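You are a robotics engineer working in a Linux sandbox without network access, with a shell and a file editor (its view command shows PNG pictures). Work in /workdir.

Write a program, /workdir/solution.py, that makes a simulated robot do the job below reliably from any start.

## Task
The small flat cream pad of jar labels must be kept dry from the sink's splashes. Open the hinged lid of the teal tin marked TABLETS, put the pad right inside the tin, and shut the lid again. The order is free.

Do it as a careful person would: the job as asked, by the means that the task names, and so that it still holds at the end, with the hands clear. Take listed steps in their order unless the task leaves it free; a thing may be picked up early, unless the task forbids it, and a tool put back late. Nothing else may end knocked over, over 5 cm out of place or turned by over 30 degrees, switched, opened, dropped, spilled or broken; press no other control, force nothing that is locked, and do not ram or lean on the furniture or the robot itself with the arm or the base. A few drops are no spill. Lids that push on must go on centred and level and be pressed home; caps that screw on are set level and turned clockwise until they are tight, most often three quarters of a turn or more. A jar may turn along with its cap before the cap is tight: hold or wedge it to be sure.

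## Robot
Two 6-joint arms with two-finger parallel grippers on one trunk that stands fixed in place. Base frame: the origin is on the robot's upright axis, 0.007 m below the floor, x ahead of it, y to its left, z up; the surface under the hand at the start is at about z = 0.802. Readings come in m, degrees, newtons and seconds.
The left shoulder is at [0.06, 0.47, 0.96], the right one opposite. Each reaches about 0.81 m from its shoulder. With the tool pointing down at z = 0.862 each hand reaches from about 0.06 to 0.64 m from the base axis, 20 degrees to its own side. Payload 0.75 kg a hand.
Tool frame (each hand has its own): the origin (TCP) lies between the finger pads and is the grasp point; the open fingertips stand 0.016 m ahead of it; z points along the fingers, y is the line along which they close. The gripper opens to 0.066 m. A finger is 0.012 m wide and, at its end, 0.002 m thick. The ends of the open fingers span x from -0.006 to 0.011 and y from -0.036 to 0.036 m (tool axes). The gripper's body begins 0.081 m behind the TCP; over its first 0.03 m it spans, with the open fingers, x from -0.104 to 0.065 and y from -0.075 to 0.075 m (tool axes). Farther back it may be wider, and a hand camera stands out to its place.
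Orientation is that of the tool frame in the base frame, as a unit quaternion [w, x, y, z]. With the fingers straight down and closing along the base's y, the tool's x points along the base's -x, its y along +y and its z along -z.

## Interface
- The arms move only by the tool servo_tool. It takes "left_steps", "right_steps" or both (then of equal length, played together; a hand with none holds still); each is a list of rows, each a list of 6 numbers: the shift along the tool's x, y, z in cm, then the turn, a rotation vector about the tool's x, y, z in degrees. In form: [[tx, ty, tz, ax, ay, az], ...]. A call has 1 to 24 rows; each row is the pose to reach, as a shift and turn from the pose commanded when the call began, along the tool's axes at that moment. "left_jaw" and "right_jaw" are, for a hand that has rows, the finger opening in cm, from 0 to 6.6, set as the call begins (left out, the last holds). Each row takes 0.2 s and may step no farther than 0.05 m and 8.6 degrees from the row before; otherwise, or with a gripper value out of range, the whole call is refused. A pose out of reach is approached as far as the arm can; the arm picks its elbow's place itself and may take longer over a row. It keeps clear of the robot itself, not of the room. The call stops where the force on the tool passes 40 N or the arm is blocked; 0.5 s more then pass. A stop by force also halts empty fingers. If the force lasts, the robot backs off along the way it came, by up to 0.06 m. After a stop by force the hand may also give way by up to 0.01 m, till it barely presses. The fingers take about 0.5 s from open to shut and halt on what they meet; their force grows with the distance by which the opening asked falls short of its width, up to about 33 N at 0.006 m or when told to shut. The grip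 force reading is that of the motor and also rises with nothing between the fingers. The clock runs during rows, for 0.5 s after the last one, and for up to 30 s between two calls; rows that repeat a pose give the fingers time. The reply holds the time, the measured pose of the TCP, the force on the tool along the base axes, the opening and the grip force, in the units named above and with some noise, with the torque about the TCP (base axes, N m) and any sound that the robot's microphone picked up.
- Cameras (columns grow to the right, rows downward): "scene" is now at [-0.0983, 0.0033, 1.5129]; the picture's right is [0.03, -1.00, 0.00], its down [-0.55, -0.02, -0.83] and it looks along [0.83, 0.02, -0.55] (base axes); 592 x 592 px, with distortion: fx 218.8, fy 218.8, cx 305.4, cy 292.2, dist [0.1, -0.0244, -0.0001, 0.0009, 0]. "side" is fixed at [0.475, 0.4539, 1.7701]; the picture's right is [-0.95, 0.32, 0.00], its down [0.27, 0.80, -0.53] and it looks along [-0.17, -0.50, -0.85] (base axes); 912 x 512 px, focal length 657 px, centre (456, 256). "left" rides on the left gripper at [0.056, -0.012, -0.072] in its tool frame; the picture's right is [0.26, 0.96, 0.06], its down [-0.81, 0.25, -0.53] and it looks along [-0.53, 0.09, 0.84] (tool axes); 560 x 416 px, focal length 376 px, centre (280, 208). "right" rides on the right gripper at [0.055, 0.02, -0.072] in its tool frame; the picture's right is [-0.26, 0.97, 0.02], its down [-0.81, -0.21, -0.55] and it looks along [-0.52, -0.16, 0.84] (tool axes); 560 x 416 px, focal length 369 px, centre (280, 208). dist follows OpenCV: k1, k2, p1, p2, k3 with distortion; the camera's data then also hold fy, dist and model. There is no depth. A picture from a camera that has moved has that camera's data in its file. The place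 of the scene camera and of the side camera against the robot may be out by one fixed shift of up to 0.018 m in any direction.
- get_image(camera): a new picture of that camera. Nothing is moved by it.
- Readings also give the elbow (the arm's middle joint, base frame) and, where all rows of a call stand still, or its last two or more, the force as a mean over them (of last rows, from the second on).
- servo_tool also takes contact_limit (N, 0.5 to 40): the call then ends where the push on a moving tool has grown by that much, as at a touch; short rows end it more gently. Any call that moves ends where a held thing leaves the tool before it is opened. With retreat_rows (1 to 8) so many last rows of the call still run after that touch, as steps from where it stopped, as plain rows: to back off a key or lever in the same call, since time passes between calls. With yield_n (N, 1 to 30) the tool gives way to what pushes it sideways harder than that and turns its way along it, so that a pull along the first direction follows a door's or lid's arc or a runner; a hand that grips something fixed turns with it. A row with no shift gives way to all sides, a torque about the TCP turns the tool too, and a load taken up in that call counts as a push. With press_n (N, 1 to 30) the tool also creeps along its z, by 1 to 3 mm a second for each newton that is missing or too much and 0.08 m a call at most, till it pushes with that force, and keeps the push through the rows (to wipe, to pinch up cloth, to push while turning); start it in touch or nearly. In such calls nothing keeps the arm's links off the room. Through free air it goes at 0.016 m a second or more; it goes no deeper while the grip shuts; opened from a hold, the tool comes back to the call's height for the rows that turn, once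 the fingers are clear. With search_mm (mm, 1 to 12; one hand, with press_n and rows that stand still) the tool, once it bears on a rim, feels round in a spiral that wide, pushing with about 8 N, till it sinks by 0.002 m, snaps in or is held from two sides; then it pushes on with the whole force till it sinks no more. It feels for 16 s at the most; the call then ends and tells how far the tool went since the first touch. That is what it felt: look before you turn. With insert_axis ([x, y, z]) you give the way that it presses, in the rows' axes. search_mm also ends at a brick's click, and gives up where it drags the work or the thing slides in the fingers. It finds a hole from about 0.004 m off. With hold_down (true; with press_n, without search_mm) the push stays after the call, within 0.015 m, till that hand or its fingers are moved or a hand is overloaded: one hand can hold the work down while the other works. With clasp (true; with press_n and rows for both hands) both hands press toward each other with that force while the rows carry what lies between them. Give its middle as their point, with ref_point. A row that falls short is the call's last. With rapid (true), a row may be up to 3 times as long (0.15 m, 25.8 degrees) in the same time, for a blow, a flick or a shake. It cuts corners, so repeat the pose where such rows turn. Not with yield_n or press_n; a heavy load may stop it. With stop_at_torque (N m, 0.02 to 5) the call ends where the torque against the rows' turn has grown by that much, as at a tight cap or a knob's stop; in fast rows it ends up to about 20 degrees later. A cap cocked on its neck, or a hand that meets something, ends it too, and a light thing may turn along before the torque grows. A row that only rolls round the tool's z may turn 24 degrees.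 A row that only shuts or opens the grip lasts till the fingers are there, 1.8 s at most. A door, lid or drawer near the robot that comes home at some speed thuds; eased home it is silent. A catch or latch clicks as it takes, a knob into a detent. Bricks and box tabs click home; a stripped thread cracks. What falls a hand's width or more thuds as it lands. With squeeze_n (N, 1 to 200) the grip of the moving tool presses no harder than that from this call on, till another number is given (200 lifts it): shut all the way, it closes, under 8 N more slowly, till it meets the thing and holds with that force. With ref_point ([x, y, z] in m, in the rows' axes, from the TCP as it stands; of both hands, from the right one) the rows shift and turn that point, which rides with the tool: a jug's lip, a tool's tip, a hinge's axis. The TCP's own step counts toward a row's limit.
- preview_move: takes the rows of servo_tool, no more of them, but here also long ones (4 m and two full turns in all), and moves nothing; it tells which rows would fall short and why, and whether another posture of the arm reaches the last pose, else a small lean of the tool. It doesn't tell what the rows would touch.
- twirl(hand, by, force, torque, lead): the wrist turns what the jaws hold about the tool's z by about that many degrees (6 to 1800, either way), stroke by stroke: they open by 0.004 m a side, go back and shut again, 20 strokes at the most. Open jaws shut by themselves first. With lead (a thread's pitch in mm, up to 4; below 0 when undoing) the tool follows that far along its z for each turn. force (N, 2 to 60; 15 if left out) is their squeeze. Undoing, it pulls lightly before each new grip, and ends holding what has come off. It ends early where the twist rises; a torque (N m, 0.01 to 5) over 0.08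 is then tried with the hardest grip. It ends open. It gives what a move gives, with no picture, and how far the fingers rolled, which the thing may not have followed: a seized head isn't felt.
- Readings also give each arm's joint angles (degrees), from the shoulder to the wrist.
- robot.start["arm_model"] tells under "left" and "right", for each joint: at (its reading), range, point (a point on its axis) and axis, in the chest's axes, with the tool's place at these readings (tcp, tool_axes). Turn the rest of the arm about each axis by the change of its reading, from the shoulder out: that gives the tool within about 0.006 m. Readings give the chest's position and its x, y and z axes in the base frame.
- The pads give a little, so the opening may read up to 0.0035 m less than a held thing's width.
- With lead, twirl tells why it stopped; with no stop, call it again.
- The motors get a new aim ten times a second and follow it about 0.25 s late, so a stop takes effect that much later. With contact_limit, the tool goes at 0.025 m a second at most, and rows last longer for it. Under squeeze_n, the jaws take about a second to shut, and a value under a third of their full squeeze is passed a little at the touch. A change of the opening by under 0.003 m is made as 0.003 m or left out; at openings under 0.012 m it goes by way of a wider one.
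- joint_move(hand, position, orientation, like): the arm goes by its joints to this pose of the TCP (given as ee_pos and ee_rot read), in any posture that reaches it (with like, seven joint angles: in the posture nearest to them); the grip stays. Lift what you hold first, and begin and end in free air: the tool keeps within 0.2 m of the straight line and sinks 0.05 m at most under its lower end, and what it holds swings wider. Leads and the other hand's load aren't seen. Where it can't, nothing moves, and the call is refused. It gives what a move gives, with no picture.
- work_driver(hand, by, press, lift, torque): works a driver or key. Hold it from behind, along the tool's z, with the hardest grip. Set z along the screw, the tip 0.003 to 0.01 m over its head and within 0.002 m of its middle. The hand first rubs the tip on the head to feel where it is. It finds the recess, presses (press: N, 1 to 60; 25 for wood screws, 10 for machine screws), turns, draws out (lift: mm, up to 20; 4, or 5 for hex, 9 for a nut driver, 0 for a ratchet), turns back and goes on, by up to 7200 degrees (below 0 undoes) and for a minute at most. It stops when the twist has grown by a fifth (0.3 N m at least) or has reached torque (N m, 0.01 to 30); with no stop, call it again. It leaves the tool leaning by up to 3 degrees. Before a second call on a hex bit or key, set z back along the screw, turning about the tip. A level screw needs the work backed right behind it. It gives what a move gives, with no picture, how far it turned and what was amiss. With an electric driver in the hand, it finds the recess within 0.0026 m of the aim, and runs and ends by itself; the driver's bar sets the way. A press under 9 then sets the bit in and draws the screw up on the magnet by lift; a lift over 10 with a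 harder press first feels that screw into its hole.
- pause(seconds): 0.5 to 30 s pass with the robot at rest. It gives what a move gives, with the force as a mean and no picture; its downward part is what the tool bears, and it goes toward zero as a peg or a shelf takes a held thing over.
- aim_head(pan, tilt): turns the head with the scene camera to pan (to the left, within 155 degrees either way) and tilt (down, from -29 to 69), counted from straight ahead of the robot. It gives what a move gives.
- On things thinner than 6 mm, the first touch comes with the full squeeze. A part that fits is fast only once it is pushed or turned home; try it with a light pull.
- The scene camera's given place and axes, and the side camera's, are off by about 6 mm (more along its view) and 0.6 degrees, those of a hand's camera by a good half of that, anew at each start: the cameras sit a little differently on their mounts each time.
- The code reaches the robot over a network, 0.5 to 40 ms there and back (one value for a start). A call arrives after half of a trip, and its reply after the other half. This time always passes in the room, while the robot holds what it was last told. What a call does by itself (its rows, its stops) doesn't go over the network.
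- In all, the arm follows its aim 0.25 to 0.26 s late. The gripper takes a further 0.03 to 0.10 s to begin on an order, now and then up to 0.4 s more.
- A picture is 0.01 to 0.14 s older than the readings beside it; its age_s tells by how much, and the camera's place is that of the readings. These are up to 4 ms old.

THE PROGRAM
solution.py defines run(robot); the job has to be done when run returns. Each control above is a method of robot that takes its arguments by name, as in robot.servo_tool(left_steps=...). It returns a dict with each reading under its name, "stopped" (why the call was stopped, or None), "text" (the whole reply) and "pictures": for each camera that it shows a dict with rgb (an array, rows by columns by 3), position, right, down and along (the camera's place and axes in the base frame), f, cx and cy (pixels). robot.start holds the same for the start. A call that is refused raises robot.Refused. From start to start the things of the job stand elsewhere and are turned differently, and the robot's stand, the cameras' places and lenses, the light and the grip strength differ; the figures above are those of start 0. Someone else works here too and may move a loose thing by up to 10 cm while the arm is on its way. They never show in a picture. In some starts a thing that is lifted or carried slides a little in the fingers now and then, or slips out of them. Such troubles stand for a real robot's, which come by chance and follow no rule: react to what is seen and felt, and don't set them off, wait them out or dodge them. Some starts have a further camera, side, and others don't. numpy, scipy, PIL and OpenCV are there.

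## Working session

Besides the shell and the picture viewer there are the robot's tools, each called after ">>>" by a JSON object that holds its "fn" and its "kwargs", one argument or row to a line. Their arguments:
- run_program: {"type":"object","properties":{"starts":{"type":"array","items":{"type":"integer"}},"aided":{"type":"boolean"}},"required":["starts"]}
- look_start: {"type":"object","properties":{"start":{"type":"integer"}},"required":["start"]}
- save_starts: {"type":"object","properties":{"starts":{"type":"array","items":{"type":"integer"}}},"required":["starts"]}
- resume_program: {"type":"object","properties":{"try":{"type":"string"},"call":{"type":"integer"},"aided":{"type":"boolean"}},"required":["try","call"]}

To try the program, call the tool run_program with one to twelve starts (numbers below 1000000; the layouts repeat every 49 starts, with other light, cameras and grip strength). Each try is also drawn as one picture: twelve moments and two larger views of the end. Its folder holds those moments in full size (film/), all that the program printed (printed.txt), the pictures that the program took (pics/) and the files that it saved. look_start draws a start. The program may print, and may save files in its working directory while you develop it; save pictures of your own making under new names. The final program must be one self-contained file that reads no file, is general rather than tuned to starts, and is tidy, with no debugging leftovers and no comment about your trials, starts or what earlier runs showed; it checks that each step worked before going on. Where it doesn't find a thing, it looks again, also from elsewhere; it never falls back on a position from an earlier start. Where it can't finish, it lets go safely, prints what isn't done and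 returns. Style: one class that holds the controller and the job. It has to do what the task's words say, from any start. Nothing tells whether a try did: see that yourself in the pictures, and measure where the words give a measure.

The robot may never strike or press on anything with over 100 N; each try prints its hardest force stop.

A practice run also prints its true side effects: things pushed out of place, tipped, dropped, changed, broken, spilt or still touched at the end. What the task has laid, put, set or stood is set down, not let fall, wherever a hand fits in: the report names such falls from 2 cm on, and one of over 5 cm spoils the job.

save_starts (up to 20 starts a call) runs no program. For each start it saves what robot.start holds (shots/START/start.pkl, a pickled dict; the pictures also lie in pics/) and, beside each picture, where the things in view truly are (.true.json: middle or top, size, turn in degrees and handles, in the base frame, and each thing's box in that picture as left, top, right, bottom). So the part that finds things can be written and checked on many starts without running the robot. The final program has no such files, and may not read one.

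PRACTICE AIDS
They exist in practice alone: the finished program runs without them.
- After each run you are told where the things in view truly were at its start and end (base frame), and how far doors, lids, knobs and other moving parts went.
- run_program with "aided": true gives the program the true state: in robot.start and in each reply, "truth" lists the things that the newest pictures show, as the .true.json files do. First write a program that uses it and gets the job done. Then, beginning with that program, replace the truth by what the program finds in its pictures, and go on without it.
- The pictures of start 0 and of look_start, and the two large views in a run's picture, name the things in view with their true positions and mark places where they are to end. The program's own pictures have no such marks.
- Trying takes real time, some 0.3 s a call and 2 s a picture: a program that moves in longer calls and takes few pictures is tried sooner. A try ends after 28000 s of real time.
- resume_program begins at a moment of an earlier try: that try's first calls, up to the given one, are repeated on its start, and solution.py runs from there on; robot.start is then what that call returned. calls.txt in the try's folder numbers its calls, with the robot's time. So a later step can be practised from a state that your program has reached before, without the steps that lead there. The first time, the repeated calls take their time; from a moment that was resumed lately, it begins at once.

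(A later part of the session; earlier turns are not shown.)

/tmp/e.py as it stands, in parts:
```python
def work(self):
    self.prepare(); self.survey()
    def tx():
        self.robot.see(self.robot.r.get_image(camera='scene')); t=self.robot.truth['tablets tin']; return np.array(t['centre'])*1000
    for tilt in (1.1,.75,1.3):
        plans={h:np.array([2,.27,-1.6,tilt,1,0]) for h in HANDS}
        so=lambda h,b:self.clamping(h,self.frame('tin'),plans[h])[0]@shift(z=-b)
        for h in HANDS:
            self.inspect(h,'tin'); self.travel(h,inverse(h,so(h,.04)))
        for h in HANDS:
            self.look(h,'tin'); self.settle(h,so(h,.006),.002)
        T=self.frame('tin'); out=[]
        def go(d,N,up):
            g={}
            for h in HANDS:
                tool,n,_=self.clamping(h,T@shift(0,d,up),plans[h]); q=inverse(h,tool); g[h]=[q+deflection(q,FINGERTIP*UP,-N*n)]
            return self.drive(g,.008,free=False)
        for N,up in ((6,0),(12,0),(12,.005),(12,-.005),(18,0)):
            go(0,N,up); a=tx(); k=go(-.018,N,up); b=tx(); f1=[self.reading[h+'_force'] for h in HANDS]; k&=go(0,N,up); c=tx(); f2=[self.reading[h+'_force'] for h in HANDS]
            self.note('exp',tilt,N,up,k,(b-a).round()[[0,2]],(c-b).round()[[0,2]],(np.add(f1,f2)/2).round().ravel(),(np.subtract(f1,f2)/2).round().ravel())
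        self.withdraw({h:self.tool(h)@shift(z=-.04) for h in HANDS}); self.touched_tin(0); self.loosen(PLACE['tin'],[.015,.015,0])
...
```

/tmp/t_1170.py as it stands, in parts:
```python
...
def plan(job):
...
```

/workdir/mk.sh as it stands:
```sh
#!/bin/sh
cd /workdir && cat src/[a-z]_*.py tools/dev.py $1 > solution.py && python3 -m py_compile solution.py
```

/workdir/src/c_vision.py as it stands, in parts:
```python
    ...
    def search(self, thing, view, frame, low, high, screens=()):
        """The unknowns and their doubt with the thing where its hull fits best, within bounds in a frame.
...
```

```bash
cd /workdir && ./mk.sh; grep -E "exp|STOP" runs/061_start120/fits.txt | sed -e 's/\.\([] ]\)/\1/g; s/  */ /g' | cut -c1-170
```

```text
24 exp 1.1 6 0 True [0 0] [0 0] [-1 6 -2 2 -5 -1] [15 -6 -1 16 13 -0]
27 exp 1.1 12 0 True [0 0] [0 0] [ -1 11 -2 2 -10 -1] [16 -8 -0 16 14 -2]
30 exp 1.1 12 0.005 True [0 0] [0 0] [ -1 12 -2 2 -10 -2] [16 -8 -0 16 14 -1]
33 exp 1.1 12 -0.005 True [0 0] [0 0] [ -1 11 -2 2 -10 -1] [16 -7 -1 17 14 -2]
36 exp 1.1 18 0 True [0 0] [0 0] [ -0 17 -2 1 -16 -1] [17 -7 0 16 15 -1]
52 exp 0.75 6 0 True [-16 0] [16 0] [ 0 6 -1 1 -6 -1] [ 17 -10 1 18 18 2]
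55 exp 0.75 12 0 True [-17 0] [16 0] [ -0 12 -2 1 -12 -1] [ 18 -11 1 20 19 2]
58 exp 0.75 12 0.005 True [-17 0] [15 -1] [ 0 12 -3 2 -11 -3] [ 17 -10 3 19 18 3]
61 exp 0.75 12 -0.005 True [-16 0] [15 0] [ -0 12 -1 1 -11 -1] [ 17 -11 1 19 19 2]
64 STOP stopped in row 3 (right hand): the force on the tool passed its limit [-0.3, -1.4, 0.6] [-1.1, -0.9, -0.6]
64 exp 0.75 18 0 False [-16 1] [15 -3] [ 9 3 0 10 -0 -0] [ 9 4 -0 11 1 0]
81 exp 1.3 6 0 True [-16 0] [16 0] [ 0 6 -2 -0 -6 1] [17 -8 -4 17 12 -4]
84 exp 1.3 12 0 True [-17 0] [15 0] [ 1 10 -3 -0 -11 2] [17 -8 -4 16 13 -3]
87 exp 1.3 12 0.005 True [-17 -1] [17 0] [ 0 10 -4 1 -9 -1] [16 -7 -4 16 12 -3]
90 exp 1.3 12 -0.005 True [-13 0] [13 0] [ 0 12 0 -1 -14 6] [18 -8 -5 18 14 -4]
93 exp 1.3 18 0 True [-16 0] [17 0] [ -0 16 -3 0 -15 1] [18 -8 -4 16 14 -4]
```

```bash
cd /workdir && cat > /tmp/sl.py <<'E'
import sys,glob,re,numpy as np,collections
T=collections.defaultdict(list)
for d in sorted(sum([glob.glob(f'/workdir/runs/{p}*') for p in sys.argv[1:]],[])):
    L=open(d+'/fits.txt').read().split('\n')
    for i,l in enumerate(L[:-2]):
        if ' drag ' in l: plan=[[float(v) for v in p.split(',')] for p in re.findall(r'array\(\[([^]]*)',l)]
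        if ' dragged ' in l and 'tin/' in L[i+1]:
            ms=[re.search(r'\[([^]]*)\].*rel \[([^]]*)',x) for x in L[i+1:i+3] if x.split()[0]==L[i+1].split()[0]]
            ms=[m for m in ms if m]
            if not ms: continue
            m=ms[0] if max(eval(ms[0][1]+','))>=.42 else ms[-1]
            T[tuple(sorted((plan[0][3],plan[1][3])))].append(round(np.hypot(*np.array(m[2].split(),float)[:2])))
for k in sorted(T): print(k,sorted(T[k]))
E
python3 /tmp/sl.py 057 058 059
```

```text
(0.7, 0.7) [4, 4, 5, 7, 8, 9, 9, 10, 11, 11, 13, 50]
(0.7, 0.9) [2, 2, 3, 4, 4, 4, 6, 6, 6, 7, 9, 11, 11, 11, 12, 13, 14, 15, 16, 17, 17, 17, 19, 20, 22, 25, 25, 26, 27, 28, 29, 30, 30, 34, 36, 41, 45, 77, 118]
(0.7, 1.1) [4, 5, 6, 7, 8, 8, 10, 11, 12, 14, 14, 16, 18, 19, 20, 21, 23, 26, 30, 31, 32, 32, 34, 40, 48]
(0.9, 0.9) [2, 4, 6, 8, 10, 12, 12, 13, 19, 23, 23, 25, 27, 28, 29, 29, 30, 30, 36, 38, 43, 49, 74, 74, 85, 93]
(0.9, 1.1) [5, 6, 7, 13, 15, 16, 19, 21, 27, 32, 34, 44, 54, 96, 97, 108, 109, 112, 114, 114, 114, 114, 114, 115, 116, 116, 116, 116, 117, 118, 118, 118, 118, 119, 119, 120, 120, 121, 121, 121, 122, 124, 133, 139, 148, 150, 152, 158, 214]
(1.1, 1.1) [15, 18, 32, 39, 46, 72, 83, 94, 100, 106, 115]
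```

```bash
cd /workdir && sed -i 's/for tilt in (1.1,.75,1.3):/for tilt,fl in ((.7,1),(.8,1),(.9,1),(1.0,1),(1.1,1),(1.2,1),(1.3,1),(1.4,1)):/; s/np.array(\[2,.27,-1.6,tilt,1,0\])/np.array([2*(self.frame("tin")[1,0]<0),.2,-1.6,tilt,fl,0])/; s/for N,up in ((6,0).*/for N,up in ((10,0),(10,-.006)):/' /tmp/e.py && ./mk.sh /tmp/e.py
```

```text
(no output)
```

>>> {"fn": "run_program", "kwargs": {
  "starts": [120,110],
  "aided": true
}}

```text
start 120: the program ran to its end; ended at 201 s after 210 calls; force stops 1, the hardest at 40 N; side effects: none; picture: runs/062_start120/film.png
truly, at the start (base frame, m): tablets tin lid middle [0.43, 0.065, 0.97], turned to -0.0 degrees (shut 0.0, open 100.0); pad of jar labels middle [0.422, 0.223, 0.919], turned -79.0 degrees; tablets tin middle [0.43, 0.066, 0.941], turned 8.0 degrees; right fryer dial middle [0.569, 0.168, 1.163], turned to 0.0 degrees (shut 0.0, open 240.0); left fryer dial middle [0.553, 0.342, 1.163], turned to 0.0 degrees (shut 0.0, open 240.0); right fryer drawer middle [0.611, 0.172, 0.993], slid to 0.0 (shut 0.0, open 0.2); washing-up bowl middle [0.575, -0.585, 0.88], turned -85.0 degrees
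truly, at the end (base frame, m): tablets tin lid middle [0.427, 0.075, 0.97], turned to -0.0 degrees (shut 0.0, open 100.0); pad of jar labels middle [0.422, 0.223, 0.919], turned -79.0 degrees; tablets tin middle [0.427, 0.076, 0.941], turned 1.0 degrees; dishwasher tablet middle [0.378, 0.1, 0.927], turned 90.0 degrees; dishwasher tablet middle [0.426, 0.1, 0.927], turned 96.0 degrees; right fryer drawer middle [0.611, 0.172, 0.993], slid to 0.0 (shut 0.0, open 0.2); right fryer dial middle [0.569, 0.168, 1.163], turned to 0.0 degrees (shut 0.0, open 240.0); left fryer drawer middle [0.595, 0.346, 0.993], slid to 0.0 (shut 0.0, open 0.2); left fryer dial middle [0.553, 0.342, 1.163], turned to 0.0 degrees (shut 0.0, open 240.0); air fryer middle [0.696, 0.267, 1.068], turned -85.0 degrees
truly, parts that move: tablets tin lid turns from 0 (shut) to 100 (open) degrees: -0 at the start, -0 to -0 on the way, -0 at the end; right fryer dial turns from 0 (shut) to 240 (open) degrees: 0 at the start, 0 to 0 on the way, 0 at the end; left fryer dial turns from 0 (shut) to 240 (open) degrees: 0 at the start, 0 to 0 on the way, 0 at the end; right fryer drawer slides from 0 (shut) to 200 (open) mm: 0 at the start, 0 to 0 on the way, 0 at the end; left fryer drawer slides from 0 (shut) to 200 (open) mm: 0 at the start, 0 to 0 on the way, 0 at the end

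start 110: the program ran to its end; ended at 194 s after 210 calls; force stops 5, the hardest at 41 N; side effects: none; picture: runs/062_start110/film.png
truly, at the start (base frame, m): tablets tin lid middle [0.463, 0.054, 0.957], turned to 0.0 degrees (shut 0.0, open 100.0); pad of jar labels middle [0.395, 0.199, 0.906], turned -67.0 degrees; tablets tin middle [0.463, 0.053, 0.928], turned -176.0 degrees; right fryer dial middle [0.64, 0.087, 1.15], turned to 0.0 degrees (shut 0.0, open 240.0); left fryer dial middle [0.638, 0.262, 1.15], turned to 0.0 degrees (shut 0.0, open 240.0)
truly, at the end (base frame, m): tablets tin lid middle [0.469, 0.032, 0.957], turned to 0.0 degrees (shut 0.0, open 100.0); pad of jar labels middle [0.395, 0.199, 0.906], turned -67.0 degrees; tablets tin middle [0.469, 0.031, 0.928], turned -180.0 degrees; right fryer drawer middle [0.682, 0.087, 0.98], slid to 0.0 (shut 0.0, open 0.2); right fryer dial middle [0.64, 0.087, 1.15], turned to 0.0 degrees (shut 0.0, open 240.0); left fryer drawer middle [0.68, 0.262, 0.98], slid to 0.0 (shut 0.0, open 0.2); left fryer dial middle [0.638, 0.262, 1.15], turned to 0.0 degrees (shut 0.0, open 240.0); air fryer middle [0.774, 0.175, 1.055], turned -90.0 degrees
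truly, parts that move: tablets tin lid turns from 0 (shut) to 100 (open) degrees: 0 at the start, 0 to 0 on the way, 0 at the end; right fryer dial turns from 0 (shut) to 240 (open) degrees: 0 at the start, 0 to 0 on the way, 0 at the end; left fryer dial turns from 0 (shut) to 240 (open) degrees: 0 at the start, 0 to 0 on the way, 0 at the end; left fryer drawer slides from 0 (shut) to 200 (open) mm: 0 at the start, 0 to 0 on the way, 0 at the end; right fryer drawer slides from 0 (shut) to 200 (open) mm: 0 at the start, 0 to 0 on the way, 0 at the end
```

```bash
cd /workdir && ./mk.sh; grep -hE "exp|STOP" runs/062_start*/fits.txt | sed -e 's/\.\([] ]\)/\1/g; s/  */ /g' | cut -c1-170
```

```text
25 exp 0.7 10 0 True [18 0] [-15 0] [ 1 10 2 1 -9 -0] [-18 11 -0 -21 -19 -2]
28 exp 0.7 10 -0.006 True [16 0] [-15 0] [ 0 10 1 1 -9 -1] [-18 11 0 -21 -19 -2]
42 exp 0.8 10 0 True [16 0] [-14 0] [ 2 9 -1 0 -9 -1] [-18 10 0 -20 -16 -0]
45 exp 0.8 10 -0.006 True [13 0] [-14 0] [ 1 10 -1 2 -9 -1] [-17 9 -0 -20 -16 -1]
65 exp 0.9 10 0 True [0 0] [0 0] [ 2 11 -0 2 -8 -1] [-15 7 1 -17 -12 0]
68 exp 0.9 10 -0.006 True [0 0] [0 0] [ 0 11 -1 1 -10 -1] [-17 8 1 -16 -13 0]
84 exp 1.0 10 0 True [0 0] [0 0] [ 1 8 -2 1 -8 -2] [-16 7 1 -17 -12 1]
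87 exp 1.0 10 -0.006 True [0 0] [0 0] [ 1 9 -2 1 -7 -2] [-16 7 1 -18 -11 -0]
102 exp 1.1 10 0 True [0 0] [0 0] [ 1 9 -2 1 -8 -2] [-17 6 2 -17 -11 1]
105 exp 1.1 10 -0.006 True [0 0] [0 0] [ 1 8 -2 1 -9 -1] [-16 5 3 -17 -10 1]
119 exp 1.2 10 0 True [0 0] [0 0] [ 1 10 -2 1 -8 -0] [-16 5 2 -16 -10 3]
122 exp 1.2 10 -0.006 True [0 0] [0 0] [ 1 10 -2 -0 -10 4] [-16 6 2 -18 -10 3]
135 STOP stopped in row 1 (right hand): the force on the tool passed its limit [-3.2, 0.3, -0.1] [-5.4, -2.2, -0.4]
136 STOP stopped in row 3 (right hand): the force on the tool passed its limit [0.7, -2.2, -0.4] [-6.3, -2.3, 0.2]
137 STOP stopped in row 3 (right hand): the force on the tool passed its limit [10.1, -2.5, 0.7] [6.8, 2.4, -0.5]
138 exp 1.3 10 0 False [4 0] [-2 0] [13 -3 -2 15 -1 -1] [-3 1 3 -8 4 1]
140 STOP stopped in row 3 (right hand): the force on the tool passed its limit [10.8, -4.1, -2.2] [9.8, 4.2, 0.7]
141 exp 1.3 10 -0.006 False [5 0] [0 0] [13 -5 -4 13 -4 5] [-2 0 2 -3 8 -5]
157 STOP stopped in row 2 (right hand): the force on the tool passed its limit [8.9, -3.3, -0.3] [5.6, 1.0, 3.6]
158 exp 1.4 10 0 False [1 0] [0 0] [13 -1 -5 7 -5 6] [-4 -2 5 -1 6 -2]
161 exp 1.4 10 -0.006 True [15 0] [-14 0] [ 0 9 -2 -3 -15 5] [-16 7 5 -21 -13 5]
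21 exp 0.7 10 0 True [-15 0] [14 0] [ 0 11 -0 1 -11 0] [ 18 -11 1 20 19 3]
24 exp 0.7 10 -0.006 True [-15 0] [15 0] [ -0 11 0 1 -10 -0] [ 18 -11 1 20 19 2]
40 exp 0.8 10 0 True [-15 0] [14 0] [ 1 10 -0 0 -10 -1] [18 -9 2 19 18 1]
43 exp 0.8 10 -0.006 True [-13 0] [14 0] [ 1 10 -2 1 -9 -2] [ 17 -10 1 19 18 0]
63 exp 0.9 10 0 True [0 0] [0 0] [ 0 0 -1 1 -0 -2] [16 -7 1 16 15 1]
66 exp 0.9 10 -0.006 True [0 0] [0 0] [ 0 0 -1 0 0 -2] [15 -7 0 17 15 -0]
83 exp 1.0 10 0 True [0 0] [0 0] [ 1 10 -2 1 -10 -1] [17 -6 0 17 14 -0]
86 exp 1.0 10 -0.006 True [0 0] [0 0] [ 1 10 -2 2 -11 -2] [16 -6 0 17 13 -0]
100 exp 1.1 10 0 True [0 0] [0 0] [ 1 9 -2 0 -8 -2] [16 -5 -1 17 12 -0]
103 exp 1.1 10 -0.006 True [0 0] [0 0] [ 0 10 -2 1 -9 -1] [17 -5 -0 17 14 -2]
118 exp 1.2 10 0 True [0 0] [0 0] [ 0 9 -3 1 -9 -2] [16 -4 -1 17 12 -2]
121 exp 1.2 10 -0.006 True [-1 0] [0 0] [ 0 10 -2 1 -10 2] [16 -5 -2 17 13 -3]
138 exp 1.3 10 0 True [-14 0] [13 0] [ -0 11 -0 -0 -11 3] [17 -7 -4 17 14 -4]
141 exp 1.3 10 -0.006 True [-13 0] [11 0] [ -1 11 2 -0 -13 6] [18 -9 -4 19 15 -5]
158 STOP stopped in row 3 (right hand): the force on the tool passed its limit [11.9, -1.2, -1.1] [10.3, 7.9, 3.5]
158 exp 1.4 10 0 False [-13 0] [12 0] [14 -0 -4 16 4 6] [ 2 1 -2 5 -4 3]
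161 exp 1.4 10 -0.006 True [-18 1] [15 -1] [ -1 10 -2 0 -10 4] [16 -7 -5 18 12 -5]
```

```bash
cd /workdir && wc -l src/*.py && cat src/a_head.py src/e_lid.py
```

```text
  302 src/a_head.py
  166 src/b_arm.py
  399 src/c_vision.py
  143 src/d_plan.py
  309 src/e_lid.py
  188 src/f_pad.py
  115 src/g_job.py
 1622 total
"""Open the TABLETS tin, lay the pad of jar labels in it and shut the lid.

Lengths are in metres and angles in radians. Frames are 4 x 4 matrices in the
base frame; the helpers work on whole arrays of them.
"""
from contextlib import suppress
from itertools import product

import cv2
import numpy as np
from scipy.spatial.transform import Rotation

DEG = np.pi / 180
HANDS = ("left", "right")
SIDE = {"left": 1, "right": -1}
OTHER = {"left": "right", "right": "left"}
UP = np.array([0.0, 0.0, 1.0])

UPPER_ARM, FOREARM, HAND_LENGTH, ARM_CRANK = 0.30594, 0.3, 0.1998, 11.31 * DEG
JOINT_LOW = np.array([-100, -60, 36, -168, 15, -168]) * DEG
JOINT_HIGH = np.array([100, 78, 160, 168, 122, 168]) * DEG
JOINT_DRIFT = np.array([0.6, 0.7, 0.8, 1.2, 1.2, 1.5]) * DEG
JOINT_STIFFNESS = np.array([185, 230, 380, 42, 150, 15])
JAW_OPEN, JAW_LOOSE, JAW_SLIDING, FINGERTIP = 0.066, 0.062, 0.032, 0.016
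SQUEEZE, CLAMP_FORCE, SLIDING_FORCE = 12, 14, 12

TIN_DEPTH, TIN_WIDTH, TIN_HEIGHT, TIN_WALL = 0.110, 0.150, 0.050, 0.003
HINGE = (-0.057, 0.0, 0.051)
LID_EDGE, TAB_END, TAB_WIDTH, LID_THICKNESS = 0.113, 0.126, 0.030, 0.005
TAB_OVERHANG = HINGE[0] + TAB_END - TIN_DEPTH / 2
LID_RESTING, LID_AJAR, LID_OPEN = 1.3 * DEG, 2.5 * DEG, 98 * DEG
TABLETS_TOP, CLAMP_HEIGHT, CARRYING_HEIGHT = 0.019, 0.040, 0.062
PAD_SIZE = np.array([0.080, 0.055, 0.006])
TRANSFER_RANGE = np.array([1, 1.0, 0.028, 0.02, 0.04, np.pi, 0.42, 0.5, 1])
# The bounds of the counter, the sink, the tap, the fryer and its handles, from between its dials.
ROOM = [((-0.6, -2, -1), (1, 1, 0)),
        ((-0.36, -2, 0), (0.3, -0.255, 0.03)),
        ((-0.04, -0.86, 0), (0.3, -0.47, 0.5)),
        ((-0.022, -0.185, 0), (0.28, 0.185, 0.305)),
        ((-0.087, -0.101, 0.04), (0, -0.074, 0.14)),
        ((-0.087, 0.074, 0.04), (0, 0.101, 0.14))]
# What may stand between a camera and the tin: the sink's rim and the fryer's handles.
SCREENS = [((-0.29, -0.3, 0), (-0.03, -0.266, 0.029)), *ROOM[4:]]
# Where the tin has room to turn, and where it stands before the sink's rim.
TURNING_SPOT, RIM_SPOT = (-0.19, -0.15), (-0.19, -0.209)
# Where the pad is easy to take, and the ways for the tin to face so that its lid isn't in the pad's way.
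PAD_SPOT, FACINGS = (-0.18, 0.08), np.array([50, 100, 160]) * DEG
TRUNK = (-0.4, -0.3, 0), (0.05, 0.3, 1.7)

# Places in the vector of estimates: joint offsets, camera mounts, the counter's
# height, the lid's angle, each thing's x, y and yaw, and the pad's height, pitch and roll.
OFFSETS = {"left": slice(0, 6), "right": slice(6, 12)}
MOUNT = {"left": slice(12, 18), "right": slice(18, 24), "scene": slice(24, 30)}
COUNTER, LID = 30, 31
PLACE = {"tin": slice(32, 35), "pad": slice(35, 38), "fryer": slice(38, 41)}
POISE, UNKNOWNS = slice(41, 44), 44
FLAT, TILTED = (0.0001, 0.001, 0.001), (0.004, 0.08, 0.08)


def columns(array):
    """An array split along its last axis."""
    return np.moveaxis(array, -1, 0)


def turn(axis, angle):
    """Frames turned about the x, y or z axis (0, 1, 2)."""
    angle = np.asarray(angle, float)
    i, j = (axis + 1) % 3, (axis + 2) % 3
    frame = np.tile(np.eye(4), angle.shape + (1, 1))
    frame[..., i, i] = frame[..., j, j] = np.cos(angle)
    frame[..., j, i], frame[..., i, j] = np.sin(angle), -np.sin(angle)
    return frame


def shift(x=0.0, y=0.0, z=0.0):
    """Frames shifted by x, y and z."""
    offset = np.stack(np.broadcast_arrays(x, y, z), -1)
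    frame = np.tile(np.eye(4), offset.shape[:-1] + (1, 1))
    frame[..., :3, 3] = offset
    return frame


def carry(frame, points):
    """Points given in a frame, in that frame's parent."""
    return points @ np.swapaxes(frame[..., :3, :3], -1, -2) + frame[..., None, :3, 3]


def distance(a, b):
    """The shift and the angle between frames."""
    trace = (a[..., :3, :3] * b[..., :3, :3]).sum((-1, -2))
    return (np.linalg.norm(a[..., :3, 3] - b[..., :3, 3], axis=-1),
            np.arccos(np.clip((trace - 1) / 2, -1, 1)))


def placing(frame):
    """The x, y and yaw of frames."""
    return frame[..., 0, 3], frame[..., 1, 3], np.arctan2(frame[..., 1, 0], frame[..., 0, 0])


def pointing(heading, tilt, roll=0.0):
    """A tool that points down, tilted towards a heading and rolled about itself."""
    return turn(2, heading) @ turn(1, np.pi - tilt) @ turn(2, roll)


def shoulder(hand):
    return np.array([0.06, 0.47 * SIDE[hand], 0.96])


def forearm(hand, q):
    """The frame at the wrist, with z along the forearm."""
    return (shift(*shoulder(hand)) @ turn(2, q[..., 0]) @ turn(1, q[..., 1])
            @ shift(z=UPPER_ARM) @ turn(1, q[..., 2]) @ shift(z=FOREARM))


def forward(hand, q):
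    """The tool's frame at these joint angles."""
    return (forearm(hand, q) @ turn(2, q[..., 3]) @ turn(1, q[..., 4])
            @ turn(2, q[..., 5]) @ shift(z=HAND_LENGTH))


def inverse(hand, tool):
    """The joint angles for a tool frame; out of reach, the elbow comes out straight."""
    x, y, z = columns(tool[..., :3, 3] - tool[..., :3, 2] * HAND_LENGTH - shoulder(hand))
    cosine = (x * x + y * y + z * z - UPPER_ARM ** 2 - FOREARM ** 2) / (2 * UPPER_ARM * FOREARM)
    elbow = np.arccos(np.clip(cosine, -1, 1))
    lean = (np.arctan2(np.hypot(x, y), z)
            - np.arctan2(FOREARM * np.sin(elbow), UPPER_ARM + FOREARM * np.cos(elbow)))
    waist = np.arctan2(y, x)
    m = turn(1, -lean - elbow) @ turn(2, -waist) @ tool
    return np.stack([waist, lean, elbow, np.arctan2(m[..., 1, 2], m[..., 0, 2]),
                     np.arccos(np.clip(m[..., 2, 2], -1, 1)),
                     np.arctan2(m[..., 2, 1], -m[..., 2, 0])], -1)


def home(hand):
    """Joint angles that keep an arm clear of the counter and out of the head's view of it."""
    return inverse(hand, shift(0.25, 0.45 * SIDE[hand], 1.16) @ pointing(0, 0))


def deflection(q, point, force):
    """How far the joints' aim must lead them for a point of the tool to exert a force."""
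    places = carry(forward("left", q + 1e-5 * np.eye(7, 6)), point[None])[:, 0]
    return (places[:6] - places[6]) @ force / 1e-5 / JOINT_STIFFNESS


def subdivide(path, step, angle):
    """A joint path of one or both arms with rows added, so that the tools' steps keep within the limits."""
    rows = [path[0]]
    for a, b in zip(path, path[1:]):
        fine = forward("left", np.linspace(a, b, 13))
        moved, turned = distance(fine[:-1], fine[1:])
        count = 12 * max(moved.max() / step, turned.max() / angle, np.abs(b - a).max() / 18 / angle)
        rows.extend(np.linspace(a, b, int(count) + 2)[1:])
    return np.array(rows)


def slab(x0, x1, y, levels, radius=0.0):
    """The corners of a rounded block; levels are pairs of a height and an inset."""
    angle = np.linspace(0, np.pi / 2, 4 if radius > 0.003 else 2)
    return np.array([[cx + sx * (radius - inset) * np.cos(a),
                      sy * (y - radius + (radius - inset) * np.sin(a)), z]
                     for z, inset in levels for cx, sx in ((x0 + radius, -1), (x1 - radius, 1))
                     for sy in (-1, 1) for a in (angle if radius else [0])])


BODY_CORNERS = slab(-TIN_DEPTH / 2, TIN_DEPTH / 2, TIN_WIDTH / 2,
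                    [(0, 0.002), (0.002, 0), (TIN_HEIGHT, 0)], 0.007)
LID_CORNERS = slab(0.001, LID_EDGE, TIN_WIDTH / 2 + 0.001,
                   [(-0.0005, 0.0015), (0.001, 0), (0.0038, 0), (0.0053, 0.0015)], 0.002)
TAB_CORNERS = slab(LID_EDGE - 0.001, TAB_END, TAB_WIDTH / 2,
                   [(0.001, 0.001), (0.002, 0), (0.0035, 0), (0.0045, 0.001)], 0.0015)
LABEL_CORNERS = slab(TIN_DEPTH / 2, TIN_DEPTH / 2 + 0.0007, 0.060, [(0.008, 0), (0.034, 0)])
ROD_CORNERS = slab(-0.002, 0.0015, 0.045, [(-0.0015, 0.001), (-0.0005, 0), (0.001, 0), (0.002, 0.001)], 0.001)
COUNTER_CORNERS = slab(-0.274, 0.33, 0.228, [(-0.03, 0), (0, 0)]) - [0, 0.034, 0]
FRYER_CORNERS = np.vstack([slab(-0.021, 0.28, 0.185, [(0, 0), (0.2, 0)], 0.015),
                           slab(0.019, 0.28, 0.185, [(0.292, 0), (0.305, 0.012)], 0.015)])
PAD_CORNERS = slab(-PAD_SIZE[0] / 2, PAD_SIZE[0] / 2, PAD_SIZE[1] / 2, [(0, 0), (PAD_SIZE[2], 0)])
# A finger's cross-sections at its tip, in its middle and at its root; y counts from its pad.
FINGER = np.array([[[-1.6, 0.4, 16], [-1.5, 1.0, 16], [8.4, 2.0, 16], [8.4, 0.5, 16]],
                   [[-14.5, 3.9, -20], [-12, 17, -20], [15.5, 17.8, -20], [18.5, 2.7, -20]],
                   [[-31, 6, -66], [-28, 29, -66], [28, 29, -66], [31, 6, -66]]]) / 1000
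FINGER_PAD = np.linspace(*np.linspace(FINGER[:2, 0], FINGER[:2, 3], 5, axis=1), 48).reshape(-1, 3)


def fingers(jaw, sections=3):
    """The corners of both fingers in the tool's frame."""
    corners = FINGER[:sections].reshape(-1, 3) + [0, jaw / 2, 0]
    return [corners, corners * [1, -1, 1]]


def lowest(points, axis=2):
    """The point that lies least far along an axis."""
    return np.take_along_axis(points, points[..., axis].argmin(-1)[..., None, None], -2)[..., 0, :]


def mirrored(points, side):
    """A finger's points on the tool's positive or negative side."""
    return points * np.stack(np.broadcast_arrays(1, side, 1), -1)[..., None, :]


def standing(tool):
    """Tools shifted so that the fingertips' lowest corners lie either side of the origin."""
    return shift(*columns(-lowest(carry(tool, FINGER[0] * [1, 0, 1])))) @ tool


def grid(xs, ys, zs, radius):
    """Balls (x, y, z, radius) on a grid given in millimetres."""
    return np.array([[x, y, z, radius] for x in xs for y in ys for z in zs]) / 1000


def finger_balls():
    """Points all over one finger, closer together towards its tip."""
    heights = np.array([16, 13, 10, 6, 2, -3, -9, -16, -24, -33, -43, -54, -66]) / 1000
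    corners = np.array([[[np.interp(z, FINGER[::-1, 0, 2], FINGER[::-1, corner, axis])
                          for axis in range(3)] for corner in range(4)] for z in heights])
    middles = (corners + np.roll(corners, 1, 1))[:, 1::2] / 2
    points = np.concatenate([corners, middles], 1).reshape(-1, 3)
    return np.c_[points, 0.06 * (0.006 - points[:, 2]).clip(0)]


FINGER_BALLS = finger_balls()
HAND_BALLS = np.vstack([
    grid((-17, 5, 27), (-67, -45, -22, 0, 22, 45, 67), (-89, -112), 15),
    grid((0,), (-20, 20), (-62,), 20),
    grid((-96, -76, -56, -38), (-14, 14), (-94, -114, -134), 15),
    grid((-60, -30), (0,), (-150,), 26),
    grid((54,), (-14, 20), (-78, -96), 21),
    grid((0,), (0,), (-135, -165, -200), 44)])
FOREARM_BALLS = grid((0,), (0,), range(-40, -301, -40), 42)
PAD_BALLS = grid((-36, -18, 18, 36), (-23, 0, 23), (3,), 6)


def arm_balls(hand, q, jaw):
    """The centres and radii of balls that cover the fingers, the hand and the forearm."""
    finger = FINGER_BALLS + [0, jaw / 2, 0, 0]
    balls = np.vstack([finger, finger * [1, -1, 1, 1], HAND_BALLS])
    return (np.concatenate([carry(forward(hand, q), balls[:, :3]),
                            carry(forearm(hand, q), FOREARM_BALLS[:, :3])], -2),
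            np.r_[balls[:, 3], FOREARM_BALLS[:, 3]])


def block(frame, low, high):
    """A box with these bounds in a frame, as its own frame and half its size."""
    low, high = np.array(low), np.array(high)
    return frame @ shift(*(low + high) / 2), (high - low) / 2


def box_corners(box):
    return carry(box[0], slab(-1, 1, 1, [(-1, 0), (1, 0)]) * box[1])


def gap(points, box):
    """The distance of points from a box, negative inside it."""
    into, half = np.float32(np.linalg.inv(box[0]))[..., :3, :], np.float32(box[1])
    local = into[..., :3] @ np.swapaxes(np.float32(points), -1, -2) + into[..., 3:]
    outside = np.abs(local) - half[:, None]
    return np.sqrt((np.maximum(outside, 0) ** 2).sum(-2)) + np.minimum(outside.max(-2), 0)


def clearance(balls, boxes):
    """The least distance between balls and boxes."""
    centres, radii = map(np.float32, balls)
    return np.min([(gap(centres, box) - radii).min(-1) for box in boxes], 0)


def apart(balls, others):
    """The least distance between two sets of balls, from every other one of them."""
    (a, radii), (b, other_radii) = ((np.float32(c[..., ::2, :]), r[::2]) for c, r in (balls, others))
    squares = (a ** 2).sum(-1)[..., None] + (b ** 2).sum(-1) - 2 * a @ b.T
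    return ((np.sqrt(squares.clip(0)) - np.float32(other_radii)).min(-1) - radii).min(-1)


def under_lid(points):
    """How far points in the lid's frame lie within the outline of the lid and its tab."""
    x, y = points[..., 0], np.abs(points[..., 1])
    return np.maximum(np.minimum(LID_EDGE - x, TIN_WIDTH / 2 - y), np.minimum(TAB_END - x, TAB_WIDTH / 2 - y))


def ease(q):
    """How far joint angles are within their limits."""
    return np.minimum(q - JOINT_LOW, JOINT_HIGH - q).min(-1)


def forgotten(doubt, index, spread):
    """A covariance in which some unknowns are known only to the given spread."""
    doubt, index = doubt.copy(), np.r_[index]
    doubt[index] = doubt[:, index] = 0
    doubt[index, index] = np.square(spread)
    return doubt


def sample(image, pixels):
    """An image's values at fractional pixels; NaN outside it."""
    grid = pixels.reshape(len(pixels), -1, 2).astype(np.float32)
    values = cv2.remap(image, grid, None, cv2.INTER_LINEAR, borderValue=(np.nan,) * 4)
    return values.reshape(pixels.shape[:-1] + image.shape[2:])


class Trouble(Exception):
    """A step didn't work."""



    # ---------------------------------------------------------------- moving the tin

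    def mark_tin(self):
        """Remember where on the counter the tin stood before it was first touched."""
        if self.tin_place is None:
            self.tin_place = np.linalg.inv(self.frame("fryer")) @ self.frame("tin")

    def way(self, goal):
        """Frames of the tin on its way to a goal, by the spot where it has room to turn."""
        counter = self.frame("fryer")
        (x0, y0, first), (x1, y1, last) = placing(np.linalg.inv(counter) @ self.frame("tin")), placing(goal)
        last = first + (last - first + np.pi) % (2 * np.pi) - np.pi
        x, y = TURNING_SPOT if abs(last - first) > 12 * DEG else (x0, y0)
        stops = np.array([(x0, y0, first), (x, y0, first), (x, y, first), (x, y, last), (x, y1, last), (x1, y1, last)])
        done = np.r_[0, np.linalg.norm(np.diff(stops, axis=0) * [1, 1, 0.1], axis=1).cumsum()]
        x, y, yaw = (np.interp(np.linspace(0, done[-1], int(done[-1] / 0.02) + 3), done, c) for c in stops.T)
        return counter @ shift(x, y) @ turn(2, yaw)

    @staticmethod
    def clamping(hand, tin, p):
        """Tools whose lower finger touches a wall of the tin, its outward normal, and the tip's distance from it."""
        face, along, heading, tilt, flip, roll = columns(p)
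        depth, width = np.where(face % 2, TIN_WIDTH, TIN_DEPTH), np.where(face % 2, TIN_DEPTH, TIN_WIDTH)
        wall = (tin @ turn(2, (face + 1 - SIDE[hand]) * np.pi / 2)
                @ shift(depth / 2, SIDE[hand] * along * width, CLAMP_HEIGHT))
< truncated lines 338-342 >
...2), wall[..., :3, 0], -nearest

    def plan_drag(self, goal):
        """A rating, each hand's way to touch the tin, and the share of the way that they can go so."""
        tins = self.way(goal)
        faces = [face for face in range(4) if (tins[0] @ turn(2, face * np.pi / 2))[1, 0] > 0.2]
        p = np.array([[(*spot, *pose) for pose in product(np.linspace(-1.9, -0.7, 5), (0.7, 0.9, 1.1), (-1, 1), (0,))]
                      for spot in product(faces, (-0.35, -0.27, 0.27, 0.35))])
        scores = {}
        for hand in HANDS:
            tools, _, overhang = self.clamping(hand, tins[:16], p[:, :, None])
            q = inverse(hand, np.stack([tools, tools @ shift(z=-0.04)], -3)).reshape(-1, 2, 6)
            margins = (self.margin(hand, q, JAW_OPEN, []) + self.comfort(q)).reshape(overhang.shape)
            scores[hand] = np.minimum.accumulate(margins + np.minimum(0.007 - overhang, 0), -1)
        stops = np.arange(len(tins[:16]))
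        total = sum(score.max(1) for score in scores.values()) - (stops < 2)
        spot, stop = np.unravel_index((total + 0.0008 * stops + 0.003 * (stops == len(tins) - 1)).argmax(), total.shape)
        return (total[spot, stop], {hand: p[spot, scores[hand][spot, :, stop].argmax()] for hand in HANDS},
                stop / (len(tins) - 1))

    def drag(self, goal):
        """Slide the tin between the fingertips of both hands towards a goal, as far as they reach."""
        def standing_off(hand, back):
            return self.clamping(hand, self.frame("tin"), plans[hand])[0] @ shift(z=-back)

        def squeezing(hand, tins):
            tools, outward, _ = self.clamping(hand, tins, plans[hand])
            path = inverse(hand, shift(*(self.tool(hand) - tools[0])[:2, 3]) @ tools)
            return [q + deflection(q, FINGERTIP * UP, -CLAMP_FORCE * normal) for q, normal in zip(path, outward)]

        score, plans, share = self.plan_drag(goal)
        self.note('drag', round(1e3 * score), round(share, 2), plans)  # DEV
        if score < -0.025:
            raise Trouble("the hands can't take the tin between them")
        for hand in sorted(HANDS, key=self.parked):
            self.inspect(hand, "tin", inverse(hand, standing_off(hand, 0)))
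            self.travel(hand, inverse(hand, standing_off(hand, 0.04)))
        for hand in HANDS:
            self.look(hand, "tin")
            self.settle(hand, standing_off(hand, 0.006), 0.002)
        self.mark_tin()
        tins = self.way(goal)
        tins = tins[:1 + round(share * (len(tins) - 1))]
        for stretch in (tins[:1], tins[:1], tins):
            self.drive({hand: squeezing(hand, stretch) for hand in HANDS}, 0.008, free=False)
            self.probe('dragged', {hand: self.clamping(hand, stretch[-1], plans[hand])[0] for hand in HANDS})  # DEV
        misses = sum(distance(self.clamping(hand, tins, plans[hand])[0], self.tool(hand))[0] for hand in HANDS)
        self.suppose("tin", tins[misses.argmin()])
        self.touched_tin(self.x[LID])
        self.loosen(PLACE["tin"], [0.016, 0.012, 0])
        self.withdraw({hand: self.tool(hand) @ shift(z=-0.04) for hand in HANDS})
        self.inspect("left", "tin")
        if share > 0.8:
            self.overlook()

    def move_tin(self, goal, way=0.027, angle=16 * DEG):
        """Bring the tin to within a way and an angle of a frame on the counter."""
        def there():
            moved, turned = distance(self.frame("tin"), self.frame("fryer") @ goal)
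            return moved < way and turned < angle

        if not there():
            self.lower_lid()
            self.repeat(lambda: self.drag(goal), there, "the tin can't be moved", 5)

    # ---------------------------------------------------------------- the catch

    @staticmethod
    def lever(p):
        """Tools with the lower fingertip's foremost corner at the origin, and how far they rise under the tab."""
        flip, heading, slope, roll, across = columns(p)
        flip = np.copysign(1, flip)
        tool = pointing(np.pi + heading, np.pi / 2 - slope, flip * np.pi / 2 + roll)
        pad = carry(tool, mirrored(FINGER_PAD + [0, JAW_OPEN / 2, 0], -flip))
        corner = lowest(pad, 0)
        x, y, z = columns(pad - corner[..., None, :])
        covered = (x < TAB_OVERHANG - 0.003) & (np.abs(y + across[..., None]) < TAB_WIDTH / 2)
        return shift(y=across) @ shift(*columns(-corner)) @ tool, np.where(covered, z, -0.01).max(-1)

    def prying(self, p):
        """Tools whose lower finger lies under the tab, with its tip just off the front wall."""
        tool, rise = self.lever(p)
        return self.frame("tin") @ shift(TIN_DEPTH / 2 + 0.003, 0, HINGE[2] + 0.001 - rise) @ tool

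    def plan_pry(self, hand):
        def rate(p):
            tool = self.prying(p)
            low = shift(z=-0.006) @ tool
            q = inverse(hand, np.stack([self.beside(low, 0.035, 0), low, shift(z=0.025) @ tool], 1))
            rubbing = clearance(arm_balls(hand, q[:, 1], JAW_OPEN), self.tin_body())
            return (self.margin(hand, q, JAW_OPEN, self.loose_pad()) + self.comfort(q)
                    + 3 * np.minimum(rubbing - 0.002, 0) + 0.03 * (np.abs(tool[:, 2, 1]) - 1)
                    - 0.2 * np.abs(p[:, 4]) - 0.001 * p[:, 1] ** 2)

        return self.best(rate, [-1, -1.25, 0, -0.5, -0.01], [1, 1.25, 0.7, 0.5, 0.01], 800)

    def holding(self, p):
        """Tools with one fingertip on the lid by the hinge and the other finger behind the tin."""
        across, heading, tilt, roll, jaw = columns(p)
        tool = pointing(heading, tilt, roll)
        ahead = np.copysign(1, tool[..., 0, 1] + tool[..., 2, 1])
        finger = carry(shift(y=jaw / 2), FINGER_BALLS[:, :3])
        front, rear = (carry(tool, mirrored(finger, side)) for side in (ahead, -ahead))
        foot, hook = lowest(front), lowest(rear)
        edge = np.where(rear[..., 2] < foot[..., 2:] + 0.001, rear[..., 0], -0.1).max(-1)
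        corner = np.stack([edge, (foot + hook)[..., 1] / 2, foot[..., 2]], -1)
        return (self.lid_frame(0) @ shift(0.001, across, LID_THICKNESS) @ shift(*columns(-corner)) @ tool,
                foot - corner, hook - corner)

    def plan_hold(self, hand, other):
        def rate(p):
            tool, foot, hook = self.holding(p)
            q = inverse(hand, np.stack([tool, self.beside(tool, -0.014, 0.004), self.beside(tool, -0.014, 0.035)], 1))
            fit = (np.abs(foot[:, 0] - 0.011) + np.abs(hook[:, 2] + 0.011)
                   + 0.3 * np.abs(hook[:, 0]) + 0.1 * np.abs(hook[:, 1]))
            return (self.margin(hand, q, 0.03, self.loose_pad(), other) + 2 * self.comfort(q)
                    - 0.1 * np.abs(p[:, 0]) - fit)

        return self.best(rate, [-0.035, -2.4, 0, -np.pi, 0.012], [0.035, 2.4, 1.2, np.pi, 0.04])

    def beside(self, tool, ahead, up):
        """Tools shifted towards the tin's front and upward."""
        return shift(*self.frame("tin")[:3, :3] @ [ahead, 0, up]) @ tool

    def plan_release(self, hand):
        score, pry = self.plan_pry(hand)
        if score < -0.03:
            return score, pry, None
        holding, hold = self.plan_hold(OTHER[hand], inverse(hand, self.prying(pry)))
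        return score + holding, pry, hold

    def release_catch(self, push, press):
        """Lift the tab with one finger, while the other hand pushes the tin's hinge ahead and presses it down."""
        def prying(ahead, up):
            return self.beside(self.prying(pry), ahead, up)

        def holding(ahead, up):
            return self.beside(self.holding(hold)[0], ahead, up)

        hand, pry, hold = self.choose(self.plan_release, "release the catch")
        holder = OTHER[hand]
        self.park(hand)
        self.inspect(holder, "tin", inverse(holder, holding(0, 0)))
        self.travel(holder, inverse(holder, holding(-0.014, 0.035)))
        self.inspect(hand, "tin", inverse(hand, prying(0, 0)))
        self.travel(hand, inverse(hand, prying(0.035, -0.006)))
        self.look(hand, "tin")
        self.look(holder, "tin")
        self.mark_tin()
        self.grip(holder, hold[4])
        self.settle(holder, holding(-0.012, 0.004))
        self.line(holder, holding(0.001, 0.002), 0.005)
        self.line(holder, holding(0.002, -0.003), 0.005, free=False)
        force = push * self.frame("tin")[:3, 0] - press * UP
        for effort in (0.4, 0.7, 1, 1):
            q = self.joints(holder)
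            self.drive({holder: [q + deflection(q, 0.012 * UP, effort * force)]}, 0.006, free=False, steady=holder)
            self.probe(('hold', effort), {holder: holding(0, 0)})  # DEV
        self.suppose("tin", shift(*(self.tool(holder) - holding(0, 0))[:3, 3]) @ self.frame("tin"))
        self.look(hand, "tin")
        self.settle(hand, prying(0.001, -0.006))
        for up in (0.012, 0.02, 0.028, 0.036):
            done = self.line(hand, prying(0, up), 0.004, free=False)
            self.probe(('lift', up), {hand: prying(0, 0), holder: holding(0, 0)})  # DEV
            if not done or self.tool(hand)[2, 3] > prying(0, 0.009)[2, 3]:
                break
        self.withdraw({hand: prying(0, 0.018)})
        self.drive({holder: [self.joints(holder)]}, 0.01, free=False, steady=holder)
        self.withdraw({holder: holding(-0.014, 0.035)})
        self.withdraw({hand: prying(0.002, -0.005)})
        self.withdraw({hand: prying(0.035, -0.004)})
        self.touched_tin(5 * DEG)
        self.grip(holder, JAW_OPEN)
        self.park(holder)
        self.inspect(hand, "tin")

    def touched_tin(self, angle):
        """Allow for the tin having shifted, with its lid now at about this angle."""
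        self.x[LID] = angle
        self.P = forgotten(self.P, LID, 8 * DEG)
        self.suppose("tin", self.frame("tin"))

    # ---------------------------------------------------------------- the lid

    def widest(self):
        """How far to open the lid: past upright as far as the fryer lets it."""
        angles = np.linspace(90 * DEG, LID_OPEN, 9)
        points = carry(self.lid_frame(angles), grid((40, 65, 90, 113), range(-75, 76, 15), (5,), 0)[:, :3])
        return angles[clearance((points, 0), self.room()) > 0].max(initial=angles[0])

    def swinging(self, p, first, last):
        """Tools on the way in, at the lid as one finger swings it, and on the way out; and the lid's angles."""
        share = np.linspace(0, 1, 10)
        angle, sense = first + share * (last - first), np.sign(last - first)
        flip, reach, across, slack = columns(p[:, None, :4])
        flip = np.copysign(1, flip)
        deeper = np.clip((angle - first - 8 * DEG) / (18 * DEG), 0, 1) if sense > 0 else 1
        tip = (shift(reach + deeper * (reach.clip(0, 0.098) - reach),
                     across + deeper * (across.clip(-0.06, 0.06) - across))
               @ turn(1, angle) @ pointing(*columns(p[:, None, 4:7] + share[:, None] * p[:, None, 7:]))
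               @ shift(*-FINGER[0].mean(0) * [1, 0, 1]))
        finger = carry(tip, mirrored(FINGER_BALLS[:, :3], flip))
        rise = np.where(under_lid(finger) > -0.002, sense * finger[..., 2], 0).max(-1)
        face = 0 if sense > 0 else LID_THICKNESS
        tools = shift(z=face - sense * rise) @ tip @ shift(y=-flip * JAW_OPEN / 2)
        inside, away = shift(z=-sense * slack) @ tools[:, :1], shift(z=-sense * 0.015) @ tools[:, -1:]
        way_in = shift(*columns(-inside[..., :2, 2] * np.array([[0.035], [0.012]]))) @ inside
        angle = np.r_[[first] * 3, angle, last]
        return self.lid_frame(angle) @ np.concatenate([way_in, inside, tools, away], 1), angle

    def plan_swing(self, hand, first, last):
        def rate(p):
            tools, angle = self.swinging(p, first, last)
            q = inverse(hand, tools)
            angle[3:-1] += np.sign(last - first) * 6 * DEG
            boxes = self.tin_body() + self.tin_lid(angle) + self.loose_pad()
            wanted = np.r_[0.01, [0.004] * 3, [0.008] * 10]
            return (self.margin(hand, q, JAW_OPEN, boxes, wanted=wanted) + 0.5 * self.comfort(q)
                    + 2 * np.minimum(under_lid(p[:, 1:3]) - 0.008, 0)
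                    + 0.05 * np.minimum(p[:, 1] - 0.098, 0) - 0.0005 * np.abs(p[:, 7:]).sum(1))

        return self.best(rate, [-1, 0.06, -0.07, 0.003, -np.pi, 0, -np.pi, -0.7, -0.7, -0.7],
                         [1, 0.12, 0.07, 0.02, np.pi, 1.6, np.pi, 0.7, 0.7, 0.7], 2500)

    def swing(self, last):
        """Swing the lid to an angle with one finger."""
        def tools():
            return self.swinging(p[None], self.x[LID], last)[0][0]

        hand, p = self.choose(lambda hand: self.plan_swing(hand, self.x[LID], last), "swing the lid")
        self.park(OTHER[hand])
        self.inspect(hand, "tin", inverse(hand, tools()[0]))
        self.travel(hand, inverse(hand, tools()[0]))
        self.look(hand, "tin")
        self.mark_tin()
        self.settle(hand, tools()[1], 0.0015)
        self.drive({hand: inverse(hand, tools()[2:-2])}, 0.01, free=False)
        self.line(hand, tools()[-2], 0.004, free=False)
        self.probe('swung', {hand: tools()[-2]})  # DEV
        self.withdraw({hand: tools()[-1]})
        self.touched_tin(last)
        self.inspect(hand, "tin")

    def pressing(self, p, angle=0.0):
        """Tools whose shut fingertips stand on the lid."""
        reach, across, heading, tilt, roll = columns(p)
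        return (self.lid_frame(angle) @ shift(reach, across, LID_THICKNESS) @ turn(1, angle)
                @ standing(pointing(heading, tilt, roll)))

    def plan_press(self, hand):
        def rate(p):
            q = inverse(hand, shift(z=np.array([0, 0.04])) @ self.pressing(p)[:, None])
            return (self.margin(hand, q, 0, self.loose_pad()) + 2 * self.comfort(q)
                    + 0.1 * (p[:, 0] - 0.098) - 0.03 * np.abs(p[:, 1]) - 0.003 * p[:, 3] ** 2)

        return self.best(rate, [0.06, -0.06, -np.pi, 0, -np.pi], [0.098, 0.06, np.pi, 1.1, np.pi], 800)

    def press_home(self):
        """Press the lid down into its catch."""
        hand, p = self.choose(self.plan_press, "press the lid")
        self.park(OTHER[hand])
        if self.parked(hand):
            self.inspect(hand, "tin", inverse(hand, self.pressing(p)))
        self.travel(hand, inverse(hand, shift(z=0.04) @ self.pressing(p, self.x[LID])))
        self.look(hand, "tin")
        self.grip(hand, 0)
        self.settle(hand, shift(z=0.008) @ self.pressing(p, self.x[LID]), 0.002)
        q = inverse(hand, self.pressing(p))
        for force in range(5, 31, 5):
            done = self.drive({hand: [q + deflection(q, FINGERTIP * UP, -force * UP)]}, 0.004, free=False)
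            clicked = "click" in self.reading["text"]
            self.probe(force, {hand: self.pressing(p)})  # DEV
            if clicked or not done:
                break
        self.withdraw({hand: shift(z=0.04) @ self.pressing(p)})
        self.grip(hand, JAW_OPEN)
        self.touched_tin(DEG)
        self.inspect(hand, "tin")
        self.shut = self.x[LID] < (1.5 if clicked else 0.8) * DEG
```

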